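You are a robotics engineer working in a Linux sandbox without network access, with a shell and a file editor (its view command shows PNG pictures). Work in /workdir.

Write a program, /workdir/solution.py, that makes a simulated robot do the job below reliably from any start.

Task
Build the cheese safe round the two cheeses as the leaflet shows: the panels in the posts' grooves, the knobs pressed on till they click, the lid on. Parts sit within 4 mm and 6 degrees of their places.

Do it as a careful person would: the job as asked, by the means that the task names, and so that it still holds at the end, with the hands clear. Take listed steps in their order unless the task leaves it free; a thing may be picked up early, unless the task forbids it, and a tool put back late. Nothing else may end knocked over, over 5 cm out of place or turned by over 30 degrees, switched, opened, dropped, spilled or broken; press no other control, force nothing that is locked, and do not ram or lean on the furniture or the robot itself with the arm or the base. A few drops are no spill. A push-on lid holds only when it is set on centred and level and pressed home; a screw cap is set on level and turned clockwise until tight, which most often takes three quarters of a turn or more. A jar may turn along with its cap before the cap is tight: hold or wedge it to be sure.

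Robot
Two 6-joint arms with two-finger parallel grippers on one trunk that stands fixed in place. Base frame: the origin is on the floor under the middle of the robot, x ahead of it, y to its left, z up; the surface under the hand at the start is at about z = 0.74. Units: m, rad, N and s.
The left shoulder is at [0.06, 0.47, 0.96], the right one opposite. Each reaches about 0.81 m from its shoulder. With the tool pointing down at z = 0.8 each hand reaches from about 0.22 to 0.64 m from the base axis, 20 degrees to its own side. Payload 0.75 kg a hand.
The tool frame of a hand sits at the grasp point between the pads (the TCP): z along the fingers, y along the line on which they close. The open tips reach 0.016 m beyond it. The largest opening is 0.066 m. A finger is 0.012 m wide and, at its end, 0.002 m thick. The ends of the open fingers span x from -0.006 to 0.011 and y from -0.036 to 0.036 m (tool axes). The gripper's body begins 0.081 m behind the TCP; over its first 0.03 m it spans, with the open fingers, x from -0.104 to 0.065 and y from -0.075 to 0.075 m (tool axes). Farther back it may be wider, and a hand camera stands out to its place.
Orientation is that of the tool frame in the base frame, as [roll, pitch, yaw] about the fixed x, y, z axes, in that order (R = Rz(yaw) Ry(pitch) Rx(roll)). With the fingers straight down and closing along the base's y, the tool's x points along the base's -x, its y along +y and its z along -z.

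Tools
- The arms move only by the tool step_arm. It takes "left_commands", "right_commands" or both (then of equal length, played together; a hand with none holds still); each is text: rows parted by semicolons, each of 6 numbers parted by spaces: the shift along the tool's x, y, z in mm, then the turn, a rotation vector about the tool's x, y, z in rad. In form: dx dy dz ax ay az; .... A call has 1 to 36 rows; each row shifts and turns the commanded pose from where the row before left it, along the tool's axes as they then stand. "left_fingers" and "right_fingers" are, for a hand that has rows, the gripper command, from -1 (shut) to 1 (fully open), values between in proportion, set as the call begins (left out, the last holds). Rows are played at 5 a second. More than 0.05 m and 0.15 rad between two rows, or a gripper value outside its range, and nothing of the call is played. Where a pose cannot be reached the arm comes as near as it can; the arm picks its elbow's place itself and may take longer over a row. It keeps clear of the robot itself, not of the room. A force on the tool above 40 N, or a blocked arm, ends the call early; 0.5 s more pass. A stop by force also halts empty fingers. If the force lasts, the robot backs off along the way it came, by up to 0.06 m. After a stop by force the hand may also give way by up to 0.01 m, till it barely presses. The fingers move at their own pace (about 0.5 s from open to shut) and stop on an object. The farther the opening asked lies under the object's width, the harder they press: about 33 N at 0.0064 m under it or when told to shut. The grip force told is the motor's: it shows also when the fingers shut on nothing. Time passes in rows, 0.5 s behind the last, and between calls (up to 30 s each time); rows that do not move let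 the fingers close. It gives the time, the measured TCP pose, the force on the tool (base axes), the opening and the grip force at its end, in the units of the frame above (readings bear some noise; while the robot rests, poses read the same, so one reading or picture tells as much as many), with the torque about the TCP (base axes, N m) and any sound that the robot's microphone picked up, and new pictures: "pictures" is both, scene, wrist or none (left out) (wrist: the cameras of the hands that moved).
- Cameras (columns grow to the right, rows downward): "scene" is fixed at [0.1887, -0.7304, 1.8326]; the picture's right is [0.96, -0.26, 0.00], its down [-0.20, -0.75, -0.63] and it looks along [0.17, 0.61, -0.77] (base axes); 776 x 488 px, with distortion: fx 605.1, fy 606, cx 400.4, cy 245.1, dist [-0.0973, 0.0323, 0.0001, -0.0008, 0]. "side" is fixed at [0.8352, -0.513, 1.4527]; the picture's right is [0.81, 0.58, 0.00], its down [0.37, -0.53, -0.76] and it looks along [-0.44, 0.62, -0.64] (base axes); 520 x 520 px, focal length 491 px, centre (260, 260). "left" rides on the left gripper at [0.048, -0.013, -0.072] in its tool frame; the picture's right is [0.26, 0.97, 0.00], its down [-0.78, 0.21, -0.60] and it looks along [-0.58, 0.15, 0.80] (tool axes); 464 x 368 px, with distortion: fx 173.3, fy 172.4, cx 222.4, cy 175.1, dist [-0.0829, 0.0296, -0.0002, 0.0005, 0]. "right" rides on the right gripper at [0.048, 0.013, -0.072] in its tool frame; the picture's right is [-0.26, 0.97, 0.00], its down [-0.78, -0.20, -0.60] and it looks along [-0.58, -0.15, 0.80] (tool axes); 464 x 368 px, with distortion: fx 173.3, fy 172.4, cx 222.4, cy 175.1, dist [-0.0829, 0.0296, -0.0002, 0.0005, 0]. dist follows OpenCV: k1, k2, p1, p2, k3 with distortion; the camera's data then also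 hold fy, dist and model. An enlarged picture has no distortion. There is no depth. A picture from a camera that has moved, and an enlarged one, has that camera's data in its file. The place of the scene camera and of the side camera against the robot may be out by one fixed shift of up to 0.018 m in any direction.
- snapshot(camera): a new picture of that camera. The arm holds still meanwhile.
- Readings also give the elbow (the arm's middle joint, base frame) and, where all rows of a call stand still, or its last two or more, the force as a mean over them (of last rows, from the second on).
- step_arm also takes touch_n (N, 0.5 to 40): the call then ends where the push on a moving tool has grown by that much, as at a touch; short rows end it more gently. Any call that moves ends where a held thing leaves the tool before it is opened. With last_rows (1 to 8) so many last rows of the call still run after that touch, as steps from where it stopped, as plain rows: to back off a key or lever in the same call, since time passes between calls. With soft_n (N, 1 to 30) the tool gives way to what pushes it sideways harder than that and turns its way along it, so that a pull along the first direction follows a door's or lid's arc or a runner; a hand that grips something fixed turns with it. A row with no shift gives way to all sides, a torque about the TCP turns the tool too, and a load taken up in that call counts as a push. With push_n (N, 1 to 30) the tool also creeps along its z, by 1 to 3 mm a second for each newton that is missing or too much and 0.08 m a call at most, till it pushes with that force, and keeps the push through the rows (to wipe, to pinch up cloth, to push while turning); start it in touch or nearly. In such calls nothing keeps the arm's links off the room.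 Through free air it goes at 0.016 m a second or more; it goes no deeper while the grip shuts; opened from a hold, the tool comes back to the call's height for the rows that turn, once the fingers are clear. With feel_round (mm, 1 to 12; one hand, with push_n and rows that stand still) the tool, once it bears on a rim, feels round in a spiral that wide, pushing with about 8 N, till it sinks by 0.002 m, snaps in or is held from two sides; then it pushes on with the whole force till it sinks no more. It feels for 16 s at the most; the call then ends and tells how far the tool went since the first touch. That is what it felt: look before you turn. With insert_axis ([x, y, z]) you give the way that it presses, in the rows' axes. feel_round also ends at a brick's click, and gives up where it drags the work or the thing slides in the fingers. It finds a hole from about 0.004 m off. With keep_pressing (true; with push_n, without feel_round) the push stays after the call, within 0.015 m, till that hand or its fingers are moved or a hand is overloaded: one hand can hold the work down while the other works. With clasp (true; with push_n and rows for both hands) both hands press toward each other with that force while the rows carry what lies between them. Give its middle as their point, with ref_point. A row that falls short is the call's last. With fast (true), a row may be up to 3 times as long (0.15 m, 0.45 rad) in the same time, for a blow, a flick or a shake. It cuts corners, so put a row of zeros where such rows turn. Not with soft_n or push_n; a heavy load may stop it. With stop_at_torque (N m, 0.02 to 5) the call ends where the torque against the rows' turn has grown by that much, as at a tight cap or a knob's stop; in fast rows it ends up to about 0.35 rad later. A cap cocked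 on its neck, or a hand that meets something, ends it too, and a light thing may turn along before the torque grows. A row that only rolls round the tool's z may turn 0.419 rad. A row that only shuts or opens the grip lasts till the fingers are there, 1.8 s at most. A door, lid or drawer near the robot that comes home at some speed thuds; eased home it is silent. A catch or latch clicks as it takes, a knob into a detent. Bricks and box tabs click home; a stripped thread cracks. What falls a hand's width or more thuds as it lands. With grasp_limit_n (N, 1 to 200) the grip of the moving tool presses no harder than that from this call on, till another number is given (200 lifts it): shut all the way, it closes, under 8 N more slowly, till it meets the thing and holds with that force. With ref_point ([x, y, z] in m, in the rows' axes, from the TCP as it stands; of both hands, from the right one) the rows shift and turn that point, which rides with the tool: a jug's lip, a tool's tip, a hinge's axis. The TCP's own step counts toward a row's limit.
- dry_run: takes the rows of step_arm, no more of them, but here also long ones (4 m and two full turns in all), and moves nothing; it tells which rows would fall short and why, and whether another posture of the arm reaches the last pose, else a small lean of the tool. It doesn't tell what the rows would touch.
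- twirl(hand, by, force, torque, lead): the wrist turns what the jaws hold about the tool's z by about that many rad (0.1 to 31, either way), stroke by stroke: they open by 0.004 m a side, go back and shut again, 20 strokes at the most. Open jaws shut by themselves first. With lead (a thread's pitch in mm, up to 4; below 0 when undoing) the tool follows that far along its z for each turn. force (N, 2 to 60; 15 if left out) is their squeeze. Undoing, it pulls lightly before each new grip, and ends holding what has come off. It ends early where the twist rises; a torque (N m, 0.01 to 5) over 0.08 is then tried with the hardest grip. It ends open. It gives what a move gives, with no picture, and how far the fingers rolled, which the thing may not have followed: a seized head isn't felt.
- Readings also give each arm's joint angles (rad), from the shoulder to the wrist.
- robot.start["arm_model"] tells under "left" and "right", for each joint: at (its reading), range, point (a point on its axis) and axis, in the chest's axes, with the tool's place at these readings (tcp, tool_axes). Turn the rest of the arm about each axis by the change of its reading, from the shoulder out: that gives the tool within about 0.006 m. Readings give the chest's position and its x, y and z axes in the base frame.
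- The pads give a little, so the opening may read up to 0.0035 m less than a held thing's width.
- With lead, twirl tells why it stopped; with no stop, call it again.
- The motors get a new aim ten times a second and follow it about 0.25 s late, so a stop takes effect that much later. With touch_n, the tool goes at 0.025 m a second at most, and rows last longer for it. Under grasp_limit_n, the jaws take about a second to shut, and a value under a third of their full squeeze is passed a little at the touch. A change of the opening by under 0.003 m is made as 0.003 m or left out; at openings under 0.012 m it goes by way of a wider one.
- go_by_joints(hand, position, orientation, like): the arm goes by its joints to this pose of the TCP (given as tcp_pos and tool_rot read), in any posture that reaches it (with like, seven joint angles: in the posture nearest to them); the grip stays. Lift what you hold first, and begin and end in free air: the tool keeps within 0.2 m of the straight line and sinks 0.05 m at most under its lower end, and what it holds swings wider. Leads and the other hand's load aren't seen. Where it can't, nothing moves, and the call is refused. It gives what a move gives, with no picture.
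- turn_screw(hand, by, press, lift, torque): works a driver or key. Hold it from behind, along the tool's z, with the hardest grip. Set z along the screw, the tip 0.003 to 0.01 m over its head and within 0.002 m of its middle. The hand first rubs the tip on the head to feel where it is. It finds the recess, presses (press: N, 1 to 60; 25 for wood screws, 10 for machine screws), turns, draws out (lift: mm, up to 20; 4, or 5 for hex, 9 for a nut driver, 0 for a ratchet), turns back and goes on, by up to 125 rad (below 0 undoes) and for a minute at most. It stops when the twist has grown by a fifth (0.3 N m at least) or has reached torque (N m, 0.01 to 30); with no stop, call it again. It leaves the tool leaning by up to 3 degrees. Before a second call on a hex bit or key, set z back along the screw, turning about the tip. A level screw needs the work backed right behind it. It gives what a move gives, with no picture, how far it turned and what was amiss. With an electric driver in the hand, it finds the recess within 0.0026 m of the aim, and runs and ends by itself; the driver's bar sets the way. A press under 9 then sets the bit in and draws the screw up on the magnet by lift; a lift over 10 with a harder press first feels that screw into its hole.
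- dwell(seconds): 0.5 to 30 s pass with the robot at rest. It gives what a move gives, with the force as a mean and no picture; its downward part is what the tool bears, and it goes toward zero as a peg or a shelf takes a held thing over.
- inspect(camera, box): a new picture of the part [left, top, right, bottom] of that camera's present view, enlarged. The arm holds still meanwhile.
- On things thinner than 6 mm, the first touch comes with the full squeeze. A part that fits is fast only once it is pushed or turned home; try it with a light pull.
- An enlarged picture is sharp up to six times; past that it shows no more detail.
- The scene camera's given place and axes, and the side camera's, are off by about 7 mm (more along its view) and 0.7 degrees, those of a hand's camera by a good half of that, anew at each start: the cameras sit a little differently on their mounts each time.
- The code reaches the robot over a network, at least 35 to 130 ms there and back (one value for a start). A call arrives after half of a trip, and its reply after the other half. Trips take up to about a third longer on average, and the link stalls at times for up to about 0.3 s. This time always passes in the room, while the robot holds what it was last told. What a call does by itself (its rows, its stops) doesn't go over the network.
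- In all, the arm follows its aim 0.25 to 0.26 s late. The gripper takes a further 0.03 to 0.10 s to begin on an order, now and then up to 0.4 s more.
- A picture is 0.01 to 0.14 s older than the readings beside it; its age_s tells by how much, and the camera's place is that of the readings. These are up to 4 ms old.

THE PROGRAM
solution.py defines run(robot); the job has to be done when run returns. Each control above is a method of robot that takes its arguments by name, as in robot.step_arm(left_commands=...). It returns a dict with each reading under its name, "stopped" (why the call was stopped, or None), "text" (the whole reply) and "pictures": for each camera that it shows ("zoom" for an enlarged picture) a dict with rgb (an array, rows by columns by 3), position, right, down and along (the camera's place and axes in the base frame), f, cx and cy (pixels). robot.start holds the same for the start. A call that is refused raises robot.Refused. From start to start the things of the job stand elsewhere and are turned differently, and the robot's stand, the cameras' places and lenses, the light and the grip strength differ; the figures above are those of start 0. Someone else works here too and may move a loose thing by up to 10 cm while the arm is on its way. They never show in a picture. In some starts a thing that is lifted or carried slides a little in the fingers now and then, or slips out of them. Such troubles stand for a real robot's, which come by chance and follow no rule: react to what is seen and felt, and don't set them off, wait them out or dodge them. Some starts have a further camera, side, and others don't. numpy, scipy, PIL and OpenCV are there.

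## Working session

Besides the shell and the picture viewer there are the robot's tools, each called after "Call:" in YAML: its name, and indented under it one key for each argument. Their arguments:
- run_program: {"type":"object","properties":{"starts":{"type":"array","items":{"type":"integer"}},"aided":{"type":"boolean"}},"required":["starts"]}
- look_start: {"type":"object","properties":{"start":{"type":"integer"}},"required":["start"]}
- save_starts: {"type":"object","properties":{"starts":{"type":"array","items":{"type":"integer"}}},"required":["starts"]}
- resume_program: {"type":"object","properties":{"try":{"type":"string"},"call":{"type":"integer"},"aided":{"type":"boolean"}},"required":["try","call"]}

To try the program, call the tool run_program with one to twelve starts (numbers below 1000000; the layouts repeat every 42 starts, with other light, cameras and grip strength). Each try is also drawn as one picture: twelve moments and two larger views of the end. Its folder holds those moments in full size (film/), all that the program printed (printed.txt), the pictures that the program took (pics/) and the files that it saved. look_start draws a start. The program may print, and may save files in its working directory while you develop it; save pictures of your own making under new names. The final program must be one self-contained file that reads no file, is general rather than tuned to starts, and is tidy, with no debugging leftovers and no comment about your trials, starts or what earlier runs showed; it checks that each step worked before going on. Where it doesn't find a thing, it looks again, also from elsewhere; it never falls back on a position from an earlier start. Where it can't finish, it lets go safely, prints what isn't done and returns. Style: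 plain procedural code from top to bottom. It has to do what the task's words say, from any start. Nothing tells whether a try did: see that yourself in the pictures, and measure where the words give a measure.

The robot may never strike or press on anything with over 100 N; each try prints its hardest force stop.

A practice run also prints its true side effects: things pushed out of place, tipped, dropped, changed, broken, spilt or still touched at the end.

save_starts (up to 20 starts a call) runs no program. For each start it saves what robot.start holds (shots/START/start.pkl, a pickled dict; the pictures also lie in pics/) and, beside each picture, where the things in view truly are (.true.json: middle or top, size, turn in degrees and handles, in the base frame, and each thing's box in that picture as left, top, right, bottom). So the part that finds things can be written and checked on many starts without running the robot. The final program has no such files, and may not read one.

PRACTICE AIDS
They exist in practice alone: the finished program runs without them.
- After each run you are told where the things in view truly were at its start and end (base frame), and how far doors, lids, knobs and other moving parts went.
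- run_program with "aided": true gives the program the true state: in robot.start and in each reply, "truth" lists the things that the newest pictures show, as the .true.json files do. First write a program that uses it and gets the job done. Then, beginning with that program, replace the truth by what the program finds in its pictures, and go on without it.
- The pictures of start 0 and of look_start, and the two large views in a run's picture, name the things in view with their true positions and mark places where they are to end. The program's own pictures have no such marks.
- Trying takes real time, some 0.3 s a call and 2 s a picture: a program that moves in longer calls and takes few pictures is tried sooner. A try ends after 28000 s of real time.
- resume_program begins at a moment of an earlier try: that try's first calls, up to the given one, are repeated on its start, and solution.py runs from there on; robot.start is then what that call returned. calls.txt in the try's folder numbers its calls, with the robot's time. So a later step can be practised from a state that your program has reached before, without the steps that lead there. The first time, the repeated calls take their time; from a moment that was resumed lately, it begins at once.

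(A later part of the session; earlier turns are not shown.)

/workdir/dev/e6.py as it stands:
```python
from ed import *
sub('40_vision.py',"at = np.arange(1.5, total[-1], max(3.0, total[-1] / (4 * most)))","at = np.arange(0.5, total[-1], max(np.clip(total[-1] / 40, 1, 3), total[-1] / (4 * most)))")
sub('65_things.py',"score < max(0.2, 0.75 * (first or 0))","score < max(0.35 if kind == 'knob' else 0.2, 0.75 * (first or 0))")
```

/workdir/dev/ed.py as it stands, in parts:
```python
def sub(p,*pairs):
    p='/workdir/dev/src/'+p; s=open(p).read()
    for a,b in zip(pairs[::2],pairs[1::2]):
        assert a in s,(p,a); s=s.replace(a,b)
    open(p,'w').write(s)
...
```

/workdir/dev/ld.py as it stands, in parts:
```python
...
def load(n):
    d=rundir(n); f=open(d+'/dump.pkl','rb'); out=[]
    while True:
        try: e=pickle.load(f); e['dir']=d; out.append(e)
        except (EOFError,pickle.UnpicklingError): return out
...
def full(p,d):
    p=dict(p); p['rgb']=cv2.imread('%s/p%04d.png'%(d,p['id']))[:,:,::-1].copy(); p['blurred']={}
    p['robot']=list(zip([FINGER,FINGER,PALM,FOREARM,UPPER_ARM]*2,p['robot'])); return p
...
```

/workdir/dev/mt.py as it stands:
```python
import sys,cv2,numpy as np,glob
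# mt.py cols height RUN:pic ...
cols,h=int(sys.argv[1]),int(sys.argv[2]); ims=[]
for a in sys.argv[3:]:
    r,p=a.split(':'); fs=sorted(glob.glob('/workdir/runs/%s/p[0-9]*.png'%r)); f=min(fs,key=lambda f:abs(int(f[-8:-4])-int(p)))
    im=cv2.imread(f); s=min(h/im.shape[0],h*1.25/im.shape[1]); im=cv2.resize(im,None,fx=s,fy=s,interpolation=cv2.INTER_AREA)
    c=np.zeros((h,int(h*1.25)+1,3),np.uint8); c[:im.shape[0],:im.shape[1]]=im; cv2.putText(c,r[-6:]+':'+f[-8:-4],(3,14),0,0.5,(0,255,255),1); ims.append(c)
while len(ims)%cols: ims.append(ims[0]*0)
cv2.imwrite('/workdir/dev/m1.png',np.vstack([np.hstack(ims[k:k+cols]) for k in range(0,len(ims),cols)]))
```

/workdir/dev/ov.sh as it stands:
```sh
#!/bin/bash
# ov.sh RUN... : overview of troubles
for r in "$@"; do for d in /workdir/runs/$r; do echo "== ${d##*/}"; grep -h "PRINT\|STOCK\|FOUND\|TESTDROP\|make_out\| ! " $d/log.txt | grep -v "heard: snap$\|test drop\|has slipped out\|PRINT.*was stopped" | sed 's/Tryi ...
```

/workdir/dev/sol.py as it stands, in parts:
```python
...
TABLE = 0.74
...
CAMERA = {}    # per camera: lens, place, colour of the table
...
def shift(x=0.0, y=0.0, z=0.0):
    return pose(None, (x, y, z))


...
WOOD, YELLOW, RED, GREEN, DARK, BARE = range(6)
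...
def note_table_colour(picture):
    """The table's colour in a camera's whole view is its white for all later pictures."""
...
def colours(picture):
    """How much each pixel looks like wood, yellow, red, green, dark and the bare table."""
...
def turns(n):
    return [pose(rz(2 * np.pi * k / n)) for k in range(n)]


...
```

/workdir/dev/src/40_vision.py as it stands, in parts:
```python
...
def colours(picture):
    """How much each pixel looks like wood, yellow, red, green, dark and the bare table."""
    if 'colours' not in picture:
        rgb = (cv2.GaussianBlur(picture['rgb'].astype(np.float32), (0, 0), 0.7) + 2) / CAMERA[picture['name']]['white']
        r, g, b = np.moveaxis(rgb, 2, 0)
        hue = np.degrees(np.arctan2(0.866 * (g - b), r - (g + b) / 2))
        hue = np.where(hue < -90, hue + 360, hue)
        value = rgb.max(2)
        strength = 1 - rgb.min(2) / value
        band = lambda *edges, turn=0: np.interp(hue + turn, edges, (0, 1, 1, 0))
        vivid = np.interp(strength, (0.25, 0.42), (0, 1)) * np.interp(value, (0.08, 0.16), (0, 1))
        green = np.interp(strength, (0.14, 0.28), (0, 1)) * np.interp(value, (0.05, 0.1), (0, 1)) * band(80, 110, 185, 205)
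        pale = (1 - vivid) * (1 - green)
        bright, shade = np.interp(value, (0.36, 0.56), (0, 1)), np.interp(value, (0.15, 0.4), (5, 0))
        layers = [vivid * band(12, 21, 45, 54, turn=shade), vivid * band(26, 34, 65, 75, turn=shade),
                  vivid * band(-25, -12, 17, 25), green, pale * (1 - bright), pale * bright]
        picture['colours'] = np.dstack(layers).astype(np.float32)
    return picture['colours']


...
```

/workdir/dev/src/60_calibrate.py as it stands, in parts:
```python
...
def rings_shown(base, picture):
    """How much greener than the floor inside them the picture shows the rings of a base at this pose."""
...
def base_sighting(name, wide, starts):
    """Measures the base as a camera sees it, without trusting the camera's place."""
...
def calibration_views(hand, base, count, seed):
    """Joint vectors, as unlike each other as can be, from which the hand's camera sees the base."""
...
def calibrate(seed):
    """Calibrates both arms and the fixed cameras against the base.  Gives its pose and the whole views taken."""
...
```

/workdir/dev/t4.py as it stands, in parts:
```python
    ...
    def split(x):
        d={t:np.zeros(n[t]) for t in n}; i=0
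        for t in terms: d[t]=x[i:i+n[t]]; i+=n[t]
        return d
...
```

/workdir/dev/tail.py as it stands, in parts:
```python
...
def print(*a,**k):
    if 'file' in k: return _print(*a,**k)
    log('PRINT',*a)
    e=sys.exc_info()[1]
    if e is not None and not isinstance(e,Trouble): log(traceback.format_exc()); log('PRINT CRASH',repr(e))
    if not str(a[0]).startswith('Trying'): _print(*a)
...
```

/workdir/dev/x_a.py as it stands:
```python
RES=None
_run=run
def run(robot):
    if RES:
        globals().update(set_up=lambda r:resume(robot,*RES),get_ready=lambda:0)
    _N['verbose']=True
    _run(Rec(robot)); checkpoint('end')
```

```bash
cd /workdir; W=130 N=9 bash dev/ov.sh '036_*' | grep -v "make_out\|is built"; cat dev/src/60_calibrate.py dev/src/45_search.py; grep -v " fit \| pic " runs/036_start266/log.txt | cut -c1-160 | head -30
```

```text
== 036_start258
== 036_start259
 415 572 ! step_arm stopped in row 6 (right hand): the held thing left the tool
 443 615 FOUND cheese [ 492.4 -294.9 761.7] lean 0 askew False on None TRUE None
== 036_start260
== 036_start261
== 036_start262
1353 1737 STOCK moved [('lid', array([413.3, 203.5, 736.5]))]
1353 1737 PRINT the lid has moved.
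== 036_start263
== 036_start264
 319 482 STOCK moved [('frame', array([492.6, 517.3, 740.4]))]
 319 482 PRINT the frame has moved.
== 036_start265
== 036_start266
 54 109 PRINT the left arm could not be calibrated.
 108 217 PRINT the left arm could not be calibrated.
 161 322 PRINT Giving up: the left arm could not be calibrated.
 161 322 PRINT Not done: 2 of 2 saucers not in place; 2 of 2 cheeses not in place; 4 of 4 posts not in place; 4 of 4 panels not in
== 036_start268
 384 577 STOCK moved [('cheese', array([321.3, 63. , 741.9]))]
 384 577 PRINT the cheese has moved.
 644 849 PRINT the post has moved.
# ---------------------------------------------------------------- calibration

def box_shape(low, high):
    return make_shape([block(low, high) / MM], gap=1000), np.eye(4)


def set_up(robot):
    """Notes the start readings and the cameras, and brings both arms to known commands, clear of the table."""
    for state in (LINK, ARM, CAMERA, THINGS, ROOM):
        state.clear()
    LINK.update(robot=robot, heard='', site=None)
    for hand in HANDS:
        ARM[hand] = dict(cal=np.zeros(24), lag=np.zeros((2, 6)), held=None, grip=None)
    take_readings(robot.start)
    for name, picture in robot.start['pictures'].items():
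        CAMERA[name] = dict(lens=lens_of(picture), pose=place_of(picture))
    for hand in HANDS:
        CAMERA[hand]['mount'] = inv(links(hand, ARM[hand]['q'])[2]) @ CAMERA[hand].pop('pose')
    ROOM.update(table=box_shape((0.2, -1, 0), (1.2, 1.2, TABLE)), stand=box_shape((-0.5, -1, 0), (0.18, 1, 0.85)),
                unknown=box_shape((0.2, -1, 0), (1.2, 1.2, TABLE + 0.19)), leaflet=box_shape((0.76, -0.3, 0), (1.2, 0.7, 1.3)))
    for hand in HANDS:
        T = tool_at(hand)
        ARM[hand].update(command=T, aim=ARM[hand]['q'])
        inward, rise = (SHOULDER[hand] - T[:3, 3])[:2], max(0.0, 1.04 - T[2, 3])
        raised = [joints_for(hand, shift(*inward * share, rise) @ T) for share in (0, 0.03, 0.06, 0.1, 0.15, 0.25)]
        anchor(hand, next((q for q in raised if q is not None), ARM[hand]['q']))


def gaze(eye, target, hand, roll, aside=0.0, ahead=0.14):
    """A tool pose with its camera at eye and the target in the part of the picture that the fingers leave free."""
    view = unit(target - eye)
    across = unit(np.cross(view, rz(roll)[:, 0]))
    R = np.array([np.cross(across, view), across, view]).T @ rz(np.pi) @ rx(aside) @ ry(ahead)
    return pose(R, eye - R @ eye_of(hand)[:3, 3])


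def rough_places(wide, base):
    """Where the base at its known pose may appear in a whole view, if the camera is turned a little on its mount."""
    cuts, eye, turn = cuts_of([new_thing('base')]), wide['pose'][:3, 3], np.eye(4)
    free_of_robot(wide)
    for reach in (0.09, 0.04, 0.02):
        yaws = yaw_of(base) + np.linspace(-2.2, 2.2, 7) * max(reach, 0.04)
        place = search(cuts, [dict(wide, pose=inv(turn) @ wide['pose'])], around(base[:3, 3], reach), yaws)[0][1]
        known, found = unit(base[:3, 3] - eye), unit(place[:3, 3] + (0, 0, TABLE) - eye)
        step = np.cross(known, found)
        step += known * (yaw_of(inv(base) @ place) - step[2]) * known[2]
        turn = turn @ shift(*eye) @ twist(np.r_[0, 0, 0, step]) @ shift(*-eye)
    return [turn @ base, base]


def fit_base(picture, starts, widths):
    """The best of the base's fits to a picture from several starts."""
    best = None
    for T in starts:
        fit = fit_edges([(SHAPE['base'], T)], [picture], T, [0.012] * 3 + [0.06] * 3, widths=widths)
        if best is None or fit['match'] * fit['colour'] > best['match'] * best['colour']:
            best = dict(fit, pose=fit['motion'] @ T)
        if best['match'] > 0.75:
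            break
    return best


def rings_shown(base, picture):
    """How much greener than the floor inside them the picture shows the rings of a base at this pose."""
    red, green, _ = np.moveaxis(picture['rgb'] + 10.0, 2, 0)
    shades = []
    for radius in (33.5, 27):
        points = np.concatenate([circle(radius, 13, (a, a)) for a in (31, -31)]) * MM
        uv = pixels(picture['lens'], apply(inv(picture['pose']) @ base, points))
        u, v = np.clip(np.round(uv), 0, picture['lens']['size'] - 1).astype(int).T
        shades.append((green - red)[v, u] / (green + red)[v, u])
    return np.clip(shades[0] - shades[1], -0.3, 0.3).mean()


def base_sighting(name, wide, starts):
    """Measures the base as a camera sees it, without trusting the camera's place."""
    T = fit_base(wide, starts, (5, 3.5, 2.5, 1.5, 1))['pose']
    close = take_picture(name, apply(T, SHAPE['base']['corners']), 12)
    if close is None:
        return None
    starts = [T] + starts + [T @ shift(*step) for step in 0.012 * BOX_SIDES]
    fit = fit_base(close, starts, (4, 2.5, 1.5, 1, 0.6, 0.4, 0.3, 0.3))
    if fit['match'] < 0.66 or fit['colour'] < 0.6 or fit['count'] < 150:
        return None
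    if rings_shown(fit['pose'], close) < rings_shown(fit['pose'] @ turns(4)[1], close):
        return None
    spread = fit['spread'] + np.diag(np.repeat([0.3 * MM, 0.001], 3) ** 2)
    return dict(q=wide['q'], seen=inv(close['pose']) @ fit['pose'], weight=np.linalg.cholesky(inv(spread)).T)


def solve_calibration(hand, sightings, base, base_free):
    """Fits the arm's calibration, and if free the base's place, to the sightings.  Gives the base and the misfit."""
    spread = np.r_[CALIBRATION_SPREAD, np.array([0.05, 0.05, 0.3]) if base_free else np.full(3, 1e-6)]
    placed = lambda x: base @ pose(rz(x[26]), (x[24], x[25], 0))

    def misfit(x):
        to_base, eye = inv(placed(x)), eye_of(hand, x[:24])
        return np.array([s['weight'] @ untwist(to_base @ tool_at(hand, s['q'], x[:24]) @ eye @ s['seen']) for s in sightings])

    x = least_squares(lambda x: np.r_[misfit(x).ravel(), x / spread], np.r_[ARM[hand]['cal'], 0, 0, 0],
                      loss='soft_l1', f_scale=2, x_scale=spread, max_nfev=15, ftol=1e-3).x
    ARM[hand]['cal'] = x[:24]
    return placed(x), float(np.median(norm(misfit(x))))


def calibration_views(hand, base, count, seed):
    """Joint vectors, as unlike each other as can be, from which the hand's camera sees the base."""
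    random, scene, points, options = np.random.default_rng(seed), obstacles(hand), hand_points(OPENING), []
    for _ in range(3000):
        eye = random.uniform((0.2, base[1, 3] - 0.45, 1.04), (0.6, base[1, 3] + 0.4, 1.2))
        if unit(eye - base[:3, 3])[2] > 0.62 and len(options) < 150:
            T = gaze(eye, base[:3, 3], hand, *random.uniform((-np.pi, -0.45, 0.05), (np.pi, 0.45, 0.25)))
            q = joints_for(hand, T, -0.1)
            if q is not None and abs(q[3]) < 1.3 and T[2, 2] < -0.5 and room_at(hand, q, points, scene) > 0.025:
                options.append(q)
    weight, chosen, ordered = np.array([2, 2, 2, 1.5, 1.5, 0.6]), [ARM[hand]['q']], [ARM[hand]['q']]
    while options and len(chosen) <= count:
        chosen.append(max(options, key=lambda q: norm((np.array(chosen) - q) * weight).min()))
    del chosen[0]
    while chosen:
        ordered.append(chosen.pop(int(np.argmin(norm(np.array(chosen) - ordered[-1])))))
    return ordered[1:]


def first_sight():
    """Looks for the base with the left hand's camera from one place after another."""
    for x, y, ahead in ((0.38, 0.16, 0.46), (0.34, 0.0, 0.46), (0.40, 0.34, 0.48), (0.30, -0.02, 0.44)):
        target = np.array([ahead, y - 0.04, TABLE])
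        travel('left', gaze(np.array([x, y + 0.06, 1.16]), target, 'left', 0.0))
        rest('left')
        wide = take_picture('left')
        note_table_colour(wide)
        places = search(cuts_of([new_thing('base')]), [wide], around(target, 0.3), np.radians(np.arange(0, 90, 4)), 2, 0.1)
        for turn in turns(4)[:2]:
            sighting = base_sighting('left', wide, [place @ turn @ shift(z=TABLE) for _, place in places])
            if sighting:
                T = wide['pose'] @ sighting['seen']
                return sighting, pose(rz(yaw_of(T)), (T[0, 3], T[1, 3], TABLE))
    raise Trouble('the base is not in sight')


def place_camera(name, base):
    """Finds a fixed camera's true place from how it sees the base.  Tells whether it sees enough of it for that."""
    wide = take_picture(name)
    note_table_colour(wide)
    sighting = base_sighting(name, wide, rough_places(wide, base))
    if sighting and norm(untwist(inv(wide['pose']) @ base @ inv(sighting['seen']))) < 0.07:
        CAMERA[name]['pose'] = base @ inv(sighting['seen'])
        return True
    return False


def calibrate(seed):
    """Calibrates both arms and the fixed cameras against the base.  Gives its pose and the whole views taken."""
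    for hand in HANDS:
        ARM[hand]['cal'] = np.zeros(24)
        travel(hand, PARK[hand], OPENING)
    sighting, base = first_sight()
    views, unplaced = [], fixed_cameras()
    for hand, sightings in (('left', [sighting]), ('right', [])):
        if sightings:
            base = solve_calibration(hand, sightings, base, True)[0]
        for q in calibration_views(hand, base, 11, seed):
            if hand == 'right':
                unplaced = [name for name in unplaced if not place_camera(name, base)]
            travel(hand, tool_at(hand, q))
            rest(hand)
            views.append(take_picture(hand))
            if 'white' not in CAMERA[hand]:
                note_table_colour(views[-1])
            sighting = base_sighting(hand, views[-1], rough_places(views[-1], base))
            if sighting:
                sightings.append(sighting)
                base, misfit = solve_calibration(hand, sightings, base, hand == 'left')
        park(hand)
        if len(sightings) < 6 or misfit > 8:
            raise Trouble('the %s arm could not be calibrated' % hand)
    for view in views:
        view['pose'] = camera_pose(view['name'], view['q'])
    for name in unplaced:
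        del CAMERA[name]
    return base, views
# ---------------------------------------------------------------- searching by colour

CELL = 2.5 * MM
WHOLE_TABLE = (0.18, -0.62, 0.84, 0.88)
TINT = dict(base=WOOD, frame=WOOD, post=WOOD, panel=GREEN, lid=GREEN, saucer=RED, knob=RED, cheese=YELLOW,
            post_rack=DARK, panel_rack=DARK)


def around(point, reach):
    return point[0] - reach, point[1] - reach, point[0] + reach, point[1] + reach


def free_of_robot(picture):
    """A coarse mask (one cell for 8 pixels each way) of where the arms do not stand in the picture."""
    if 'free' not in picture:
        lens = picture['lens']
        u, v = np.meshgrid(np.arange(4.0, lens['size'][0] + 8, 8), np.arange(4.0, lens['size'][1] + 8, 8))
        xy = (np.c_[u.ravel(), v.ravel()] - lens['centre']) / lens['f']
        xy = cv2.undistortPoints(xy[:, None], np.eye(3), lens['dist'])[:, 0]
        far = apply(picture['pose'], 2 * np.c_[xy, np.ones(len(xy))])
        picture['free'] = ~hidden(far, picture['pose'][:3, 3], solids(picture['robot'])).reshape(u.shape)
    return picture['free']


def layer(pictures, tint, z, area, known):
    """For a level grid at height z: from -1 where some view sees past it to 1 where all views show the colour.

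    Pixels that show one of the known things are left out.
    """
    x, y = np.meshgrid(np.arange(area[0], area[2], CELL), np.arange(area[1], area[3], CELL))
    points = np.c_[x.ravel(), y.ravel(), np.full(x.size, z)]
    yes, no = np.zeros(x.size), np.zeros(x.size)
    for picture in pictures:
        uv = pixels(picture['lens'], apply(inv(picture['pose']), points))
        seen = np.flatnonzero(inside(picture['lens'], uv, 0))
        u, v = np.round(uv[seen]).astype(int).T
        open_to_view = np.ones(picture['rgb'].shape[:2], np.uint8)
        for shape, T in shapes_of(known):
            outline = pixels(picture['lens'], apply(inv(picture['pose']) @ T, shape['corners'] * 1.12))
            if np.abs(outline).max() < 3000:
                cv2.fillConvexPoly(open_to_view, cv2.convexHull(np.round(outline).astype(np.int32)), 0)
        c = colours(picture)[v, u] * (free_of_robot(picture)[v // 8, u // 8] * open_to_view[v, u])[:, None]
        yes[seen] += c[:, tint]
        no[seen] += 3 * c[:, BARE] + 0.6 * (c[:, :BARE].max(1) - c[:, tint])
    return ((yes - no) / (yes + no + 0.5)).reshape(x.shape).astype(np.float32)


def stencil(items, z):
    """A cut through shapes that stand round the origin: positive within them, negative on a rim outside."""
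    planes, balls = solids(items)
    n = int(max(norm(apply(T, shape['corners'])[:, :2]).max() for shape, T in items) / CELL) + 6
    x, y = np.meshgrid(*[np.arange(-n, n + 1) * CELL] * 2)
    points = np.stack([x, y, np.full(x.shape, z), np.ones(x.shape)], 2)
    distance = np.min([(points @ faces.T).max(2) for faces in planes], 0)
    within = distance < 0.5 * MM
    gap = cv2.distanceTransform((~within).astype(np.uint8), cv2.DIST_L2, 3) * CELL
    rim = (gap > 4 * MM) & (gap < 12 * MM)
    return (within / within.sum() - rim / rim.sum()).astype(np.float32)


def search(cuts, pictures, area, yaws, count=1, apart=0.03, known=()):
    """Where shapes fit the colours best, as (score up to 1, level pose) pairs.

    cuts: (colour, height, stencil) triples; the pose carries the stencils' origin to the place found.
    """
    pad = max(len(cut) for _, _, cut in cuts) // 2
    wide = np.array(area) + np.array([-1, -1, 1, 1]) * pad * CELL
    layers = [layer(pictures, tint, z, wide, known) for tint, z, _ in cuts]
    scores = []
    for yaw in yaws:
        total = 0
        for image, (_, _, cut) in zip(layers, cuts):
            turn = cv2.getRotationMatrix2D((len(cut) // 2, len(cut) // 2), -np.degrees(yaw), 1)
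            total = total + cv2.filter2D(image, -1, cv2.warpAffine(cut, turn, cut.shape))
        scores.append(total[pad:-pad, pad:-pad] / (2 * len(cuts)))
    best, which, found = np.max(scores, 0), np.argmax(scores, 0), []
    for _ in range(count):
        j, i = np.unravel_index(best.argmax(), best.shape)
        found.append((float(best[j, i]), pose(rz(yaws[which[j, i]]), (area[0] + i * CELL, area[1] + j * CELL, 0))))
        cv2.circle(best, (int(i), int(j)), int(apart / CELL), -1, -1)
    return found


def cuts_of(things, origin=np.eye(4)):
    """Colour cuts through each kind among the things, with the given level pose as their origin."""
    cuts = []
    for kind in sorted({thing['kind'] for thing in things}):
        items = [(shape, inv(origin) @ T) for shape, T in shapes_of([t for t in things if t['kind'] == kind])]
        heights = apply(items[0][1], items[0][0]['corners'])[:, 2]
        shares = dict(base=[0.2], lid=[0.3], saucer=[0.15], post=[0.45, 0.75], panel=[0.92, 0.97]).get(kind, [0.5])
        for z in heights.min() + np.ptp(heights) * np.array(shares):
            cuts.append((TINT[kind], z, stencil(items, z)))
    return cuts
  12   28 no sight left
  16   35 no sight left
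  20   44 no sight left
  24   50 no sight left
  28   56 no sight left
  32   65 no sight left
  36   71 no sight left
  40   78 no sight left
  44   84 no sight left
  48   92 no sight left
  52  100 no sight left
  54  109 PRINT Trying again: the left arm could not be calibrated.
  64  125 no sight left
  68  133 no sight left
  72  140 no sight left
  76  146 no sight left
  80  154 no sight left
  85  167 no sight left
  89  175 no sight left
  93  181 no sight left
  97  187 no sight left
 101  195 no sight left
 106  206 no sight left
 108  217 PRINT Trying again: the left arm could not be calibrated.
 118  233 no sight left
 122  240 no sight left
 126  247 no sight left
 130  255 no sight left
 134  263 no sight left
 139  277 no sight left
```

```bash
cd /workdir; head -24 runs/036_start266/log.txt | cut -c1-140; python dev/mt.py 3 300 036_start266:0 036_start266:1 036_start266:2 036_start266:3 036_start266:4 036_start266:5
```

```text
   7   22       fit base 1 [7] m0.72 s0.72 c0.55 n345 [ -6.6  -3.8   6.5 -38.7 -37.6  41.5]
   7   22       fit base 1 [7] m0.57 s0.57 c0.73 n389 [ -1.4  -1.3 -13.3  -8.3 -26.9   0. ]
   8   22       fit base 1 [8] m0.43 s0.42 c0.72 n590 [  3.5  -1.5  -9.8  36.7 -65.6  19.5]
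   8   22       fit base 1 [8] m0.69 s0.88 c0.75 n204 [ -4.1  -1.8   5.9 -22.2  -6.2  32.1]
   8   22       fit base 1 [8] m0.35 s0.35 c0.64 n605 [ -3.4   0.7  -9.2 -20.9 -39.3  15.7]
   8   22       fit base 1 [8] m0.43 s0.42 c0.72 n589 [ -8.4  -1.6 -10.1  38.6 -67.3  19.8]
   8   22       fit base 1 [8] m0.29 s0.36 c0.69 n595 [  2.7  -7.4  -3.1  16.4 -85.7  17.2]
   8   22       fit base 1 [8] m0.37 s0.36 c0.66 n603 [ -1.9   2.   -8.  -20.7 -13.   14.9]
   8   22       fit base 1 [8] m0.43 s0.42 c0.72 n590 [ 15.5  -1.5 -10.   36.6 -67.3  20. ]
   8   22       fit base 1 [8] m0.43 s0.42 c0.72 n590 [  3.5  10.5  -9.8  36.2 -65.2  19.4]
   8   22       fit base 1 [8] m0.44 s0.42 c0.72 n589 [  3.7  -1.6   1.5  40.5 -71.1  21.2]
  11   28       fit base 1 [11] m0.49 s0.61 c0.44 n415 [-10.1  -7.1  -1.4 -50.2 -10.9 -42.7]
  11   28       fit base 1 [11] m0.49 s0.61 c0.42 n418 [-10.    3.3  -8.3 -36.4   9.    2.2]
  12   28       fit base 1 [12] m0.68 s0.69 c0.38 n515 [ -7.5   5.7   9.1  37.2 -36.5  13.7]
  12   28       fit base 1 [12] m0.30 s0.41 c0.49 n516 [ -1.1  -5.6  -3.8 -13.3  86.9 -71.5]
  12   28       fit base 1 [12] m0.40 s0.50 c0.40 n537 [  6.7   9.5   0.7  -0.7 -21.4  18. ]
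  12   28       fit base 1 [12] m0.37 s0.47 c0.44 n524 [  5.9  -2.8  -4.  -24.5 -36.   10.9]
  12   28       fit base 1 [12] m0.47 s0.52 c0.47 n536 [ -2.1  -9.4   0.9  30.4 -25.6  10.5]
  12   28       fit base 1 [12] m0.66 s0.68 c0.38 n514 [ -7.5   5.8  -2.9  37.5 -36.4  13.9]
  12   28       fit base 1 [12] m0.66 s0.68 c0.38 n514 [  4.5   5.7   9.   37.  -36.6  13.8]
  12   28       fit base 1 [12] m0.68 s0.69 c0.38 n515 [ -7.5  17.7   9.   36.8 -36.8  13.8]
  12   28       fit base 1 [12] m0.46 s0.58 c0.42 n539 [ -3.7   2.6  15.9  11.9 -16.   -1.1]
  12   28 no sight left
  15   35       fit base 1 [15] m0.64 s0.68 c0.43 n257 [-2.6 -3.7 -1.8 54.2 -8.1 61.8]
```

```bash
cd /workdir; ls runs/036_start266/p00{0,1}* | head -5; python dev/mt.py 3 330 036_start266:7 036_start266:8 036_start266:11 036_start266:12 036_start266:15 036_start266:16
```

```text
runs/036_start266/p0007.png
runs/036_start266/p0008.png
runs/036_start266/p0011.png
runs/036_start266/p0012.png
runs/036_start266/p0015.png
```

View /workdir/dev/m1.png

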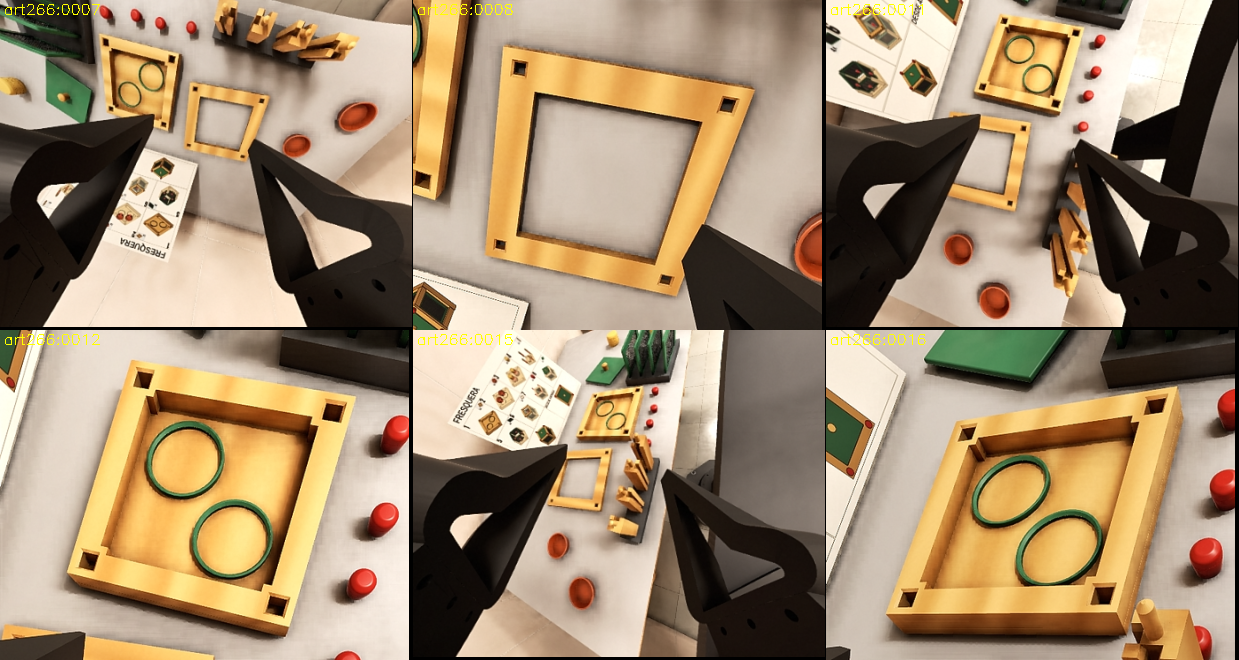

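```bash
cd /workdir/dev; cat t70.py; sed -n 1,40p ld.py; python - <<'E'
from ld import *
D=load('036_start266'); P=[e for e in D if e['tag']=='pic' and e['pic']]
print([ (k,type(v).__name__) for k,v in P[0].items()], P[0]['pic'].keys(), set(e['tag'] for e in D))
for e in P[:4]:
    p=full(e['pic'],e['dir']); print(e['pic']['id'], CAMERA['left'].get('white'))
E
```

```text
from ld import *
D=load(sys.argv[1]); ck(sys.argv[1]); print({k:v['white'] for k,v in CAMERA.items()}); ims=[]
for i in map(int,sys.argv[2:]):
    e=[e for e in D if e['tag']=='pic' and e['pic'] and e['pic']['id']==i][0]; p=full(e['pic'],e['dir']); c=colours(p)
    f=lambda im:cv2.resize(im,(380,300),interpolation=cv2.INTER_AREA)
    ims.append(np.vstack([f(p['rgb'][:,:,::-1]),f((c[...,[WOOD,GREEN,RED]]*255).astype(np.uint8))]))
cv2.imwrite('m1.png',np.hstack(ims))
import sys,pickle,glob,copy,cv2,numpy as np,time
sys.path.insert(0,'/workdir/dev')
import sol
from sol import *
from mont import montage
np.set_printoptions(linewidth=200,suppress=True,precision=2)
def rundir(n): return sorted(glob.glob('/workdir/runs/%s'%n if '_start' in n else '/workdir/runs/*_start%s'%n))[-1]
def load(n):
    d=rundir(n); f=open(d+'/dump.pkl','rb'); out=[]
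    while True:
        try: e=pickle.load(f); e['dir']=d; out.append(e)
        except (EOFError,pickle.UnpicklingError): return out
def restore(st):
    st=copy.deepcopy(st)
    for k in ('ARM','CAMERA','ROOM'): getattr(sol,k).clear(); getattr(sol,k).update(st[k])
    sol.THINGS[:]=st['THINGS']
def full(p,d):
    p=dict(p); p['rgb']=cv2.imread('%s/p%04d.png'%(d,p['id']))[:,:,::-1].copy(); p['blurred']={}
    p['robot']=list(zip([FINGER,FINGER,PALM,FOREARM,UPPER_ARM]*2,p['robot'])); return p
def overlay(p,items,others=(),sc=1,im=None,col=(255,255,0)):
    im=cv2.resize(p['rgb'][:,:,::-1],None,fx=sc,fy=sc,interpolation=cv2.INTER_CUBIC).copy() if im is None else im
    if items:
        X,uv,n,t=edge_samples(list(items),p,list(others),3000)
        for u in (uv+.5)*sc-.5: cv2.circle(im,(int(round(u[0]*16)),int(round(u[1]*16))),9,col,-1,cv2.LINE_AA,4)
    return im
def wire(p,shape,T,im,sc=1,col=(0,255,255)):
    for u in (pixels(p['lens'],apply(inv(p['pose'])@T,shape['points']))+.5)*sc-.5:
        if abs(u).max()<5000: cv2.circle(im,(int(round(u[0]*16)),int(round(u[1]*16))),9,col,-1,cv2.LINE_AA,4)
def ck(run,call=None):
    fs=sorted(glob.glob(rundir(run)+'/ck*.pkl'),key=lambda f:int(f.split('ck')[-1][:-4])); st=pickle.load(open(rundir(run)+'/ck%d.pkl'%call if call else fs[-1],'rb')); restore(st); LINK.update(st['LINK']); [t.setdefault(k,False) for t in THINGS for k in ('turned','cramped','shaken')]; return st
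[('tag', 'str'), ('call', 'int'), ('pic', 'dict'), ('truth', 'dict'), ('things', 'list'), ('width', 'dict'), ('dir', 'str')] dict_keys(['name', 'id', 'lens', 'pose', 'q', 'robot']) {'pic', 'fit', 'step'}Traceback (most recent call last):
  File "<stdin>", line 5, in <module>
KeyError: 'left'
```

```bash
cd /workdir/dev; grep -n "sight" tail.py x_a.py | cut -c1-260; cat > t80.py <<'E'
from ld import *
D=load('036_start266'); P={e['pic']['id']:e for e in D if e['tag']=='pic' and e['pic']}
CAMERA['left']={}; note_table_colour(full(P[7]['pic'],P[7]['dir'])); print(CAMERA); ims=[]
for i in (7,12,16):
    p=full(P[i]['pic'],P[i]['dir']); c=colours(p)
    rgb=(p['rgb']+2.)/CAMERA['left']['white']; r,g,b=np.moveaxis(rgb,2,0); hue=np.degrees(np.arctan2(0.866*(g-b),r-(g+b)/2)); st=1-rgb.min(2)/rgb.max(2); m=(st>.3)&(hue>20)&(hue<70)
    print(np.percentile(hue[m],(5,25,50,75,95)),np.percentile(st[m],(5,25,50,75,95)),np.percentile(p['rgb'][m][:,0],(25,50,75)))
    f=lambda im:cv2.resize(im,(300,240),interpolation=cv2.INTER_AREA)
    ims.append(f((c[...,[WOOD,GREEN,RED]]*255).astype(np.uint8)))
cv2.imwrite('m1.png',np.hstack(ims))
E
python t80.py; cd ..; for d in runs/03[3-6]_*; do echo -n "${d##*start}:$(grep -c 'no sight left' $d/log.txt),$(grep -c 'no sight right' $d/log.txt),$(grep -c 'no sight s' $d/log.txt) "; done
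```

```text
tail.py:53:wrap('base_sighting',lambda r,n,*a:r is None and log('no sight',n))
{'left': {'white': array([203., 186., 168.])}}
[21.3  25.71 29.93 38.63 47.26] [0.33 0.4  0.46 0.53 0.78] [ 25.  36. 208.]
[25.37 32.67 42.66 50.95 58.22] [0.33 0.39 0.49 0.58 0.86] [173. 253. 255.]
[25.35 31.04 41.24 45.54 48.14] [0.37 0.43 0.51 0.62 0.85] [141. 223. 242.]
220:0,0,1 228:0,0,0 229:1,0,0 230:0,0,0 231:1,0,0 232:1,0,2 233:0,0,0 234:0,0,0 235:1,0,0 267:1,0,0 232:1,0,14 236:1,0,11 237:0,0,1 238:1,0,0 239:0,0,0 240:0,0,0 241:1,0,0 242:1,2,0 243:1,0,0 244:1,0,0 245:1,0,0 246:0,0,3 247:1,0,0 249:1,0,0 252:1,0,0 253:1,0,0 254:1,0,11 255:1,0,0 256:1,0,0 257:0,0,0 258:1,0,0 259:0,0,0 260:1,0,0 261:0,0,0 262:0,0,0 263:1,0,0 264:0,0,0 265:1,0,0 266:33,0,0 268:0,0,0 
```

```bash
cd /workdir; python - <<'E'
import sys; sys.path.insert(0,'dev')
from ed import *
sub('40_vision.py',"""        vivid = np.interp(strength, (0.25, 0.42), (0, 1)) * np.interp(value, (0.08, 0.16), (0, 1))
""","""        glare = np.interp(picture['rgb'][..., 0], (232, 252), (0, 1))    # where red is cut off, hues pale and turn yellow
        vivid = np.interp(strength + 0.06 * glare, (0.25, 0.42), (0, 1)) * np.interp(value, (0.08, 0.16), (0, 1))
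""","""        bright, shade = np.interp(value, (0.36, 0.56), (0, 1)), np.interp(value, (0.15, 0.4), (5, 0))
        layers = [vivid * band(12, 21, 45, 54, turn=shade), vivid * band(26, 34, 65, 75, turn=shade),
                  vivid * band(-25, -12, 17, 25), green, pale * (1 - bright), pale * bright]
""","""        bright, turn = np.interp(value, (0.36, 0.56), (0, 1)), np.interp(value, (0.15, 0.4), (5, 0)) - 11 * glare
        layers = [vivid * band(12, 21, 45, 54, turn=turn), vivid * band(26, 34, 65, 75, turn=turn),
                  vivid * band(-25, -12, 17, 25, turn=-6 * glare), green, pale * (1 - bright), pale * bright]
""")
sub('60_calibrate.py',"""    if rings_shown(fit['pose'], close) < rings_shown(fit['pose'] @ turns(4)[1], close):
""","""    if rings_shown(fit['pose'], close) < max(0, rings_shown(fit['pose'] @ turns(4)[1], close)) + 0.03:
""",
'''def first_sight():
    """Looks for the base with the left hand's camera from one place after another."""
    for x, y, ahead in ((0.38, 0.16, 0.46), (0.34, 0.0, 0.46), (0.40, 0.34, 0.48), (0.30, -0.02, 0.44)):
''','''def first_sight(attempt):
    """Looks for the base with the left hand's camera from one place after another."""
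    outlooks = [(0.38, 0.16, 0.46), (0.34, 0.0, 0.46), (0.30, -0.02, 0.44), (0.40, 0.34, 0.48)]
    for x, y, ahead in np.roll(outlooks, 1 - attempt, 0):
''',"""        for turn in turns(4)[:2]:
            sighting = base_sighting('left', wide, [place @ turn @ shift(z=TABLE) for _, place in places])
""","""        for (_, place), turn in itertools.product(places, turns(4)[:2]):
            sighting = base_sighting('left', wide, [place @ turn @ shift(z=TABLE)])
""","def calibrate(seed):","def calibrate(attempt):","first_sight()","first_sight(attempt)","calibration_views(hand, base, 11, seed)","calibration_views(hand, base, 11, attempt)")
E
python dev/build.py x_a.py; cd dev; cat > t81.py <<'E'
# ring lead of accepted calibration sightings
from ld import *
R={}
for d in sorted(sum([glob.glob('/workdir/runs/'+a) for a in sys.argv[1:]],[])):
    D=load(d.split('/')[-1]); best={}
    for e in D:
        if e['tag']=='fit' and e['call']<140 and len(e['widths'])==8 and e['items'][0][0]=='base' and len(e['pics'])==1 and e['spread'][0]==0.012:
            k=e['pics'][0]['id']; r=e['res']
            if k not in best or r['match']*r['colour']>best[k]['res']['match']*best[k]['res']['colour']: best[k]=e
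    for k,e in best.items():
        r=e['res']
        if r['match']>=.66 and r['colour']>=.6 and r['count']>=150:
            p=full(e['pics'][0],d); T=r['motion']@e['items'][0][1]; a,b=rings_shown(T,p),rings_shown(T@turns(4)[1],p)
            if a>b: R.setdefault(p['name'],[]).append((a-max(b,0),r['match'],r['colour']))
for k,v in R.items(): print(k,len(v),np.percentile(v,(0,1,5,50),axis=0).T)
E
timeout 500 python t81.py '03[3-6]_*'
```

```text
2910 lines
imports ok
left 471 [[-0.    0.23  0.26  0.29]
 [ 0.69  0.75  0.78  0.87]
 [ 0.68  0.75  0.86  0.96]]
right 427 [[0.2  0.24 0.25 0.29]
 [0.66 0.68 0.75 0.86]
 [0.75 0.77 0.83 0.95]]
scene 38 [[0.25 0.25 0.27 0.3 ]
 [0.75 0.76 0.82 0.87]
 [0.83 0.84 0.89 0.95]]
side 34 [[0.07 0.12 0.24 0.3 ]
 [0.75 0.75 0.78 0.88]
 [0.84 0.85 0.87 0.95]]
```

```bash
cd /workdir; sed -i 's/close)) + 0.03:/close)) + 0.05:/' dev/src/60_calibrate.py; cp -r dev/src dev/bak/src_037; python dev/build.py x_a.py; cd dev; python t80.py >/dev/null; grep -c . o69.txt; grep FAIL o69.txt | cut -c1-300
```

```text
2910 lines
imports ok
57
```

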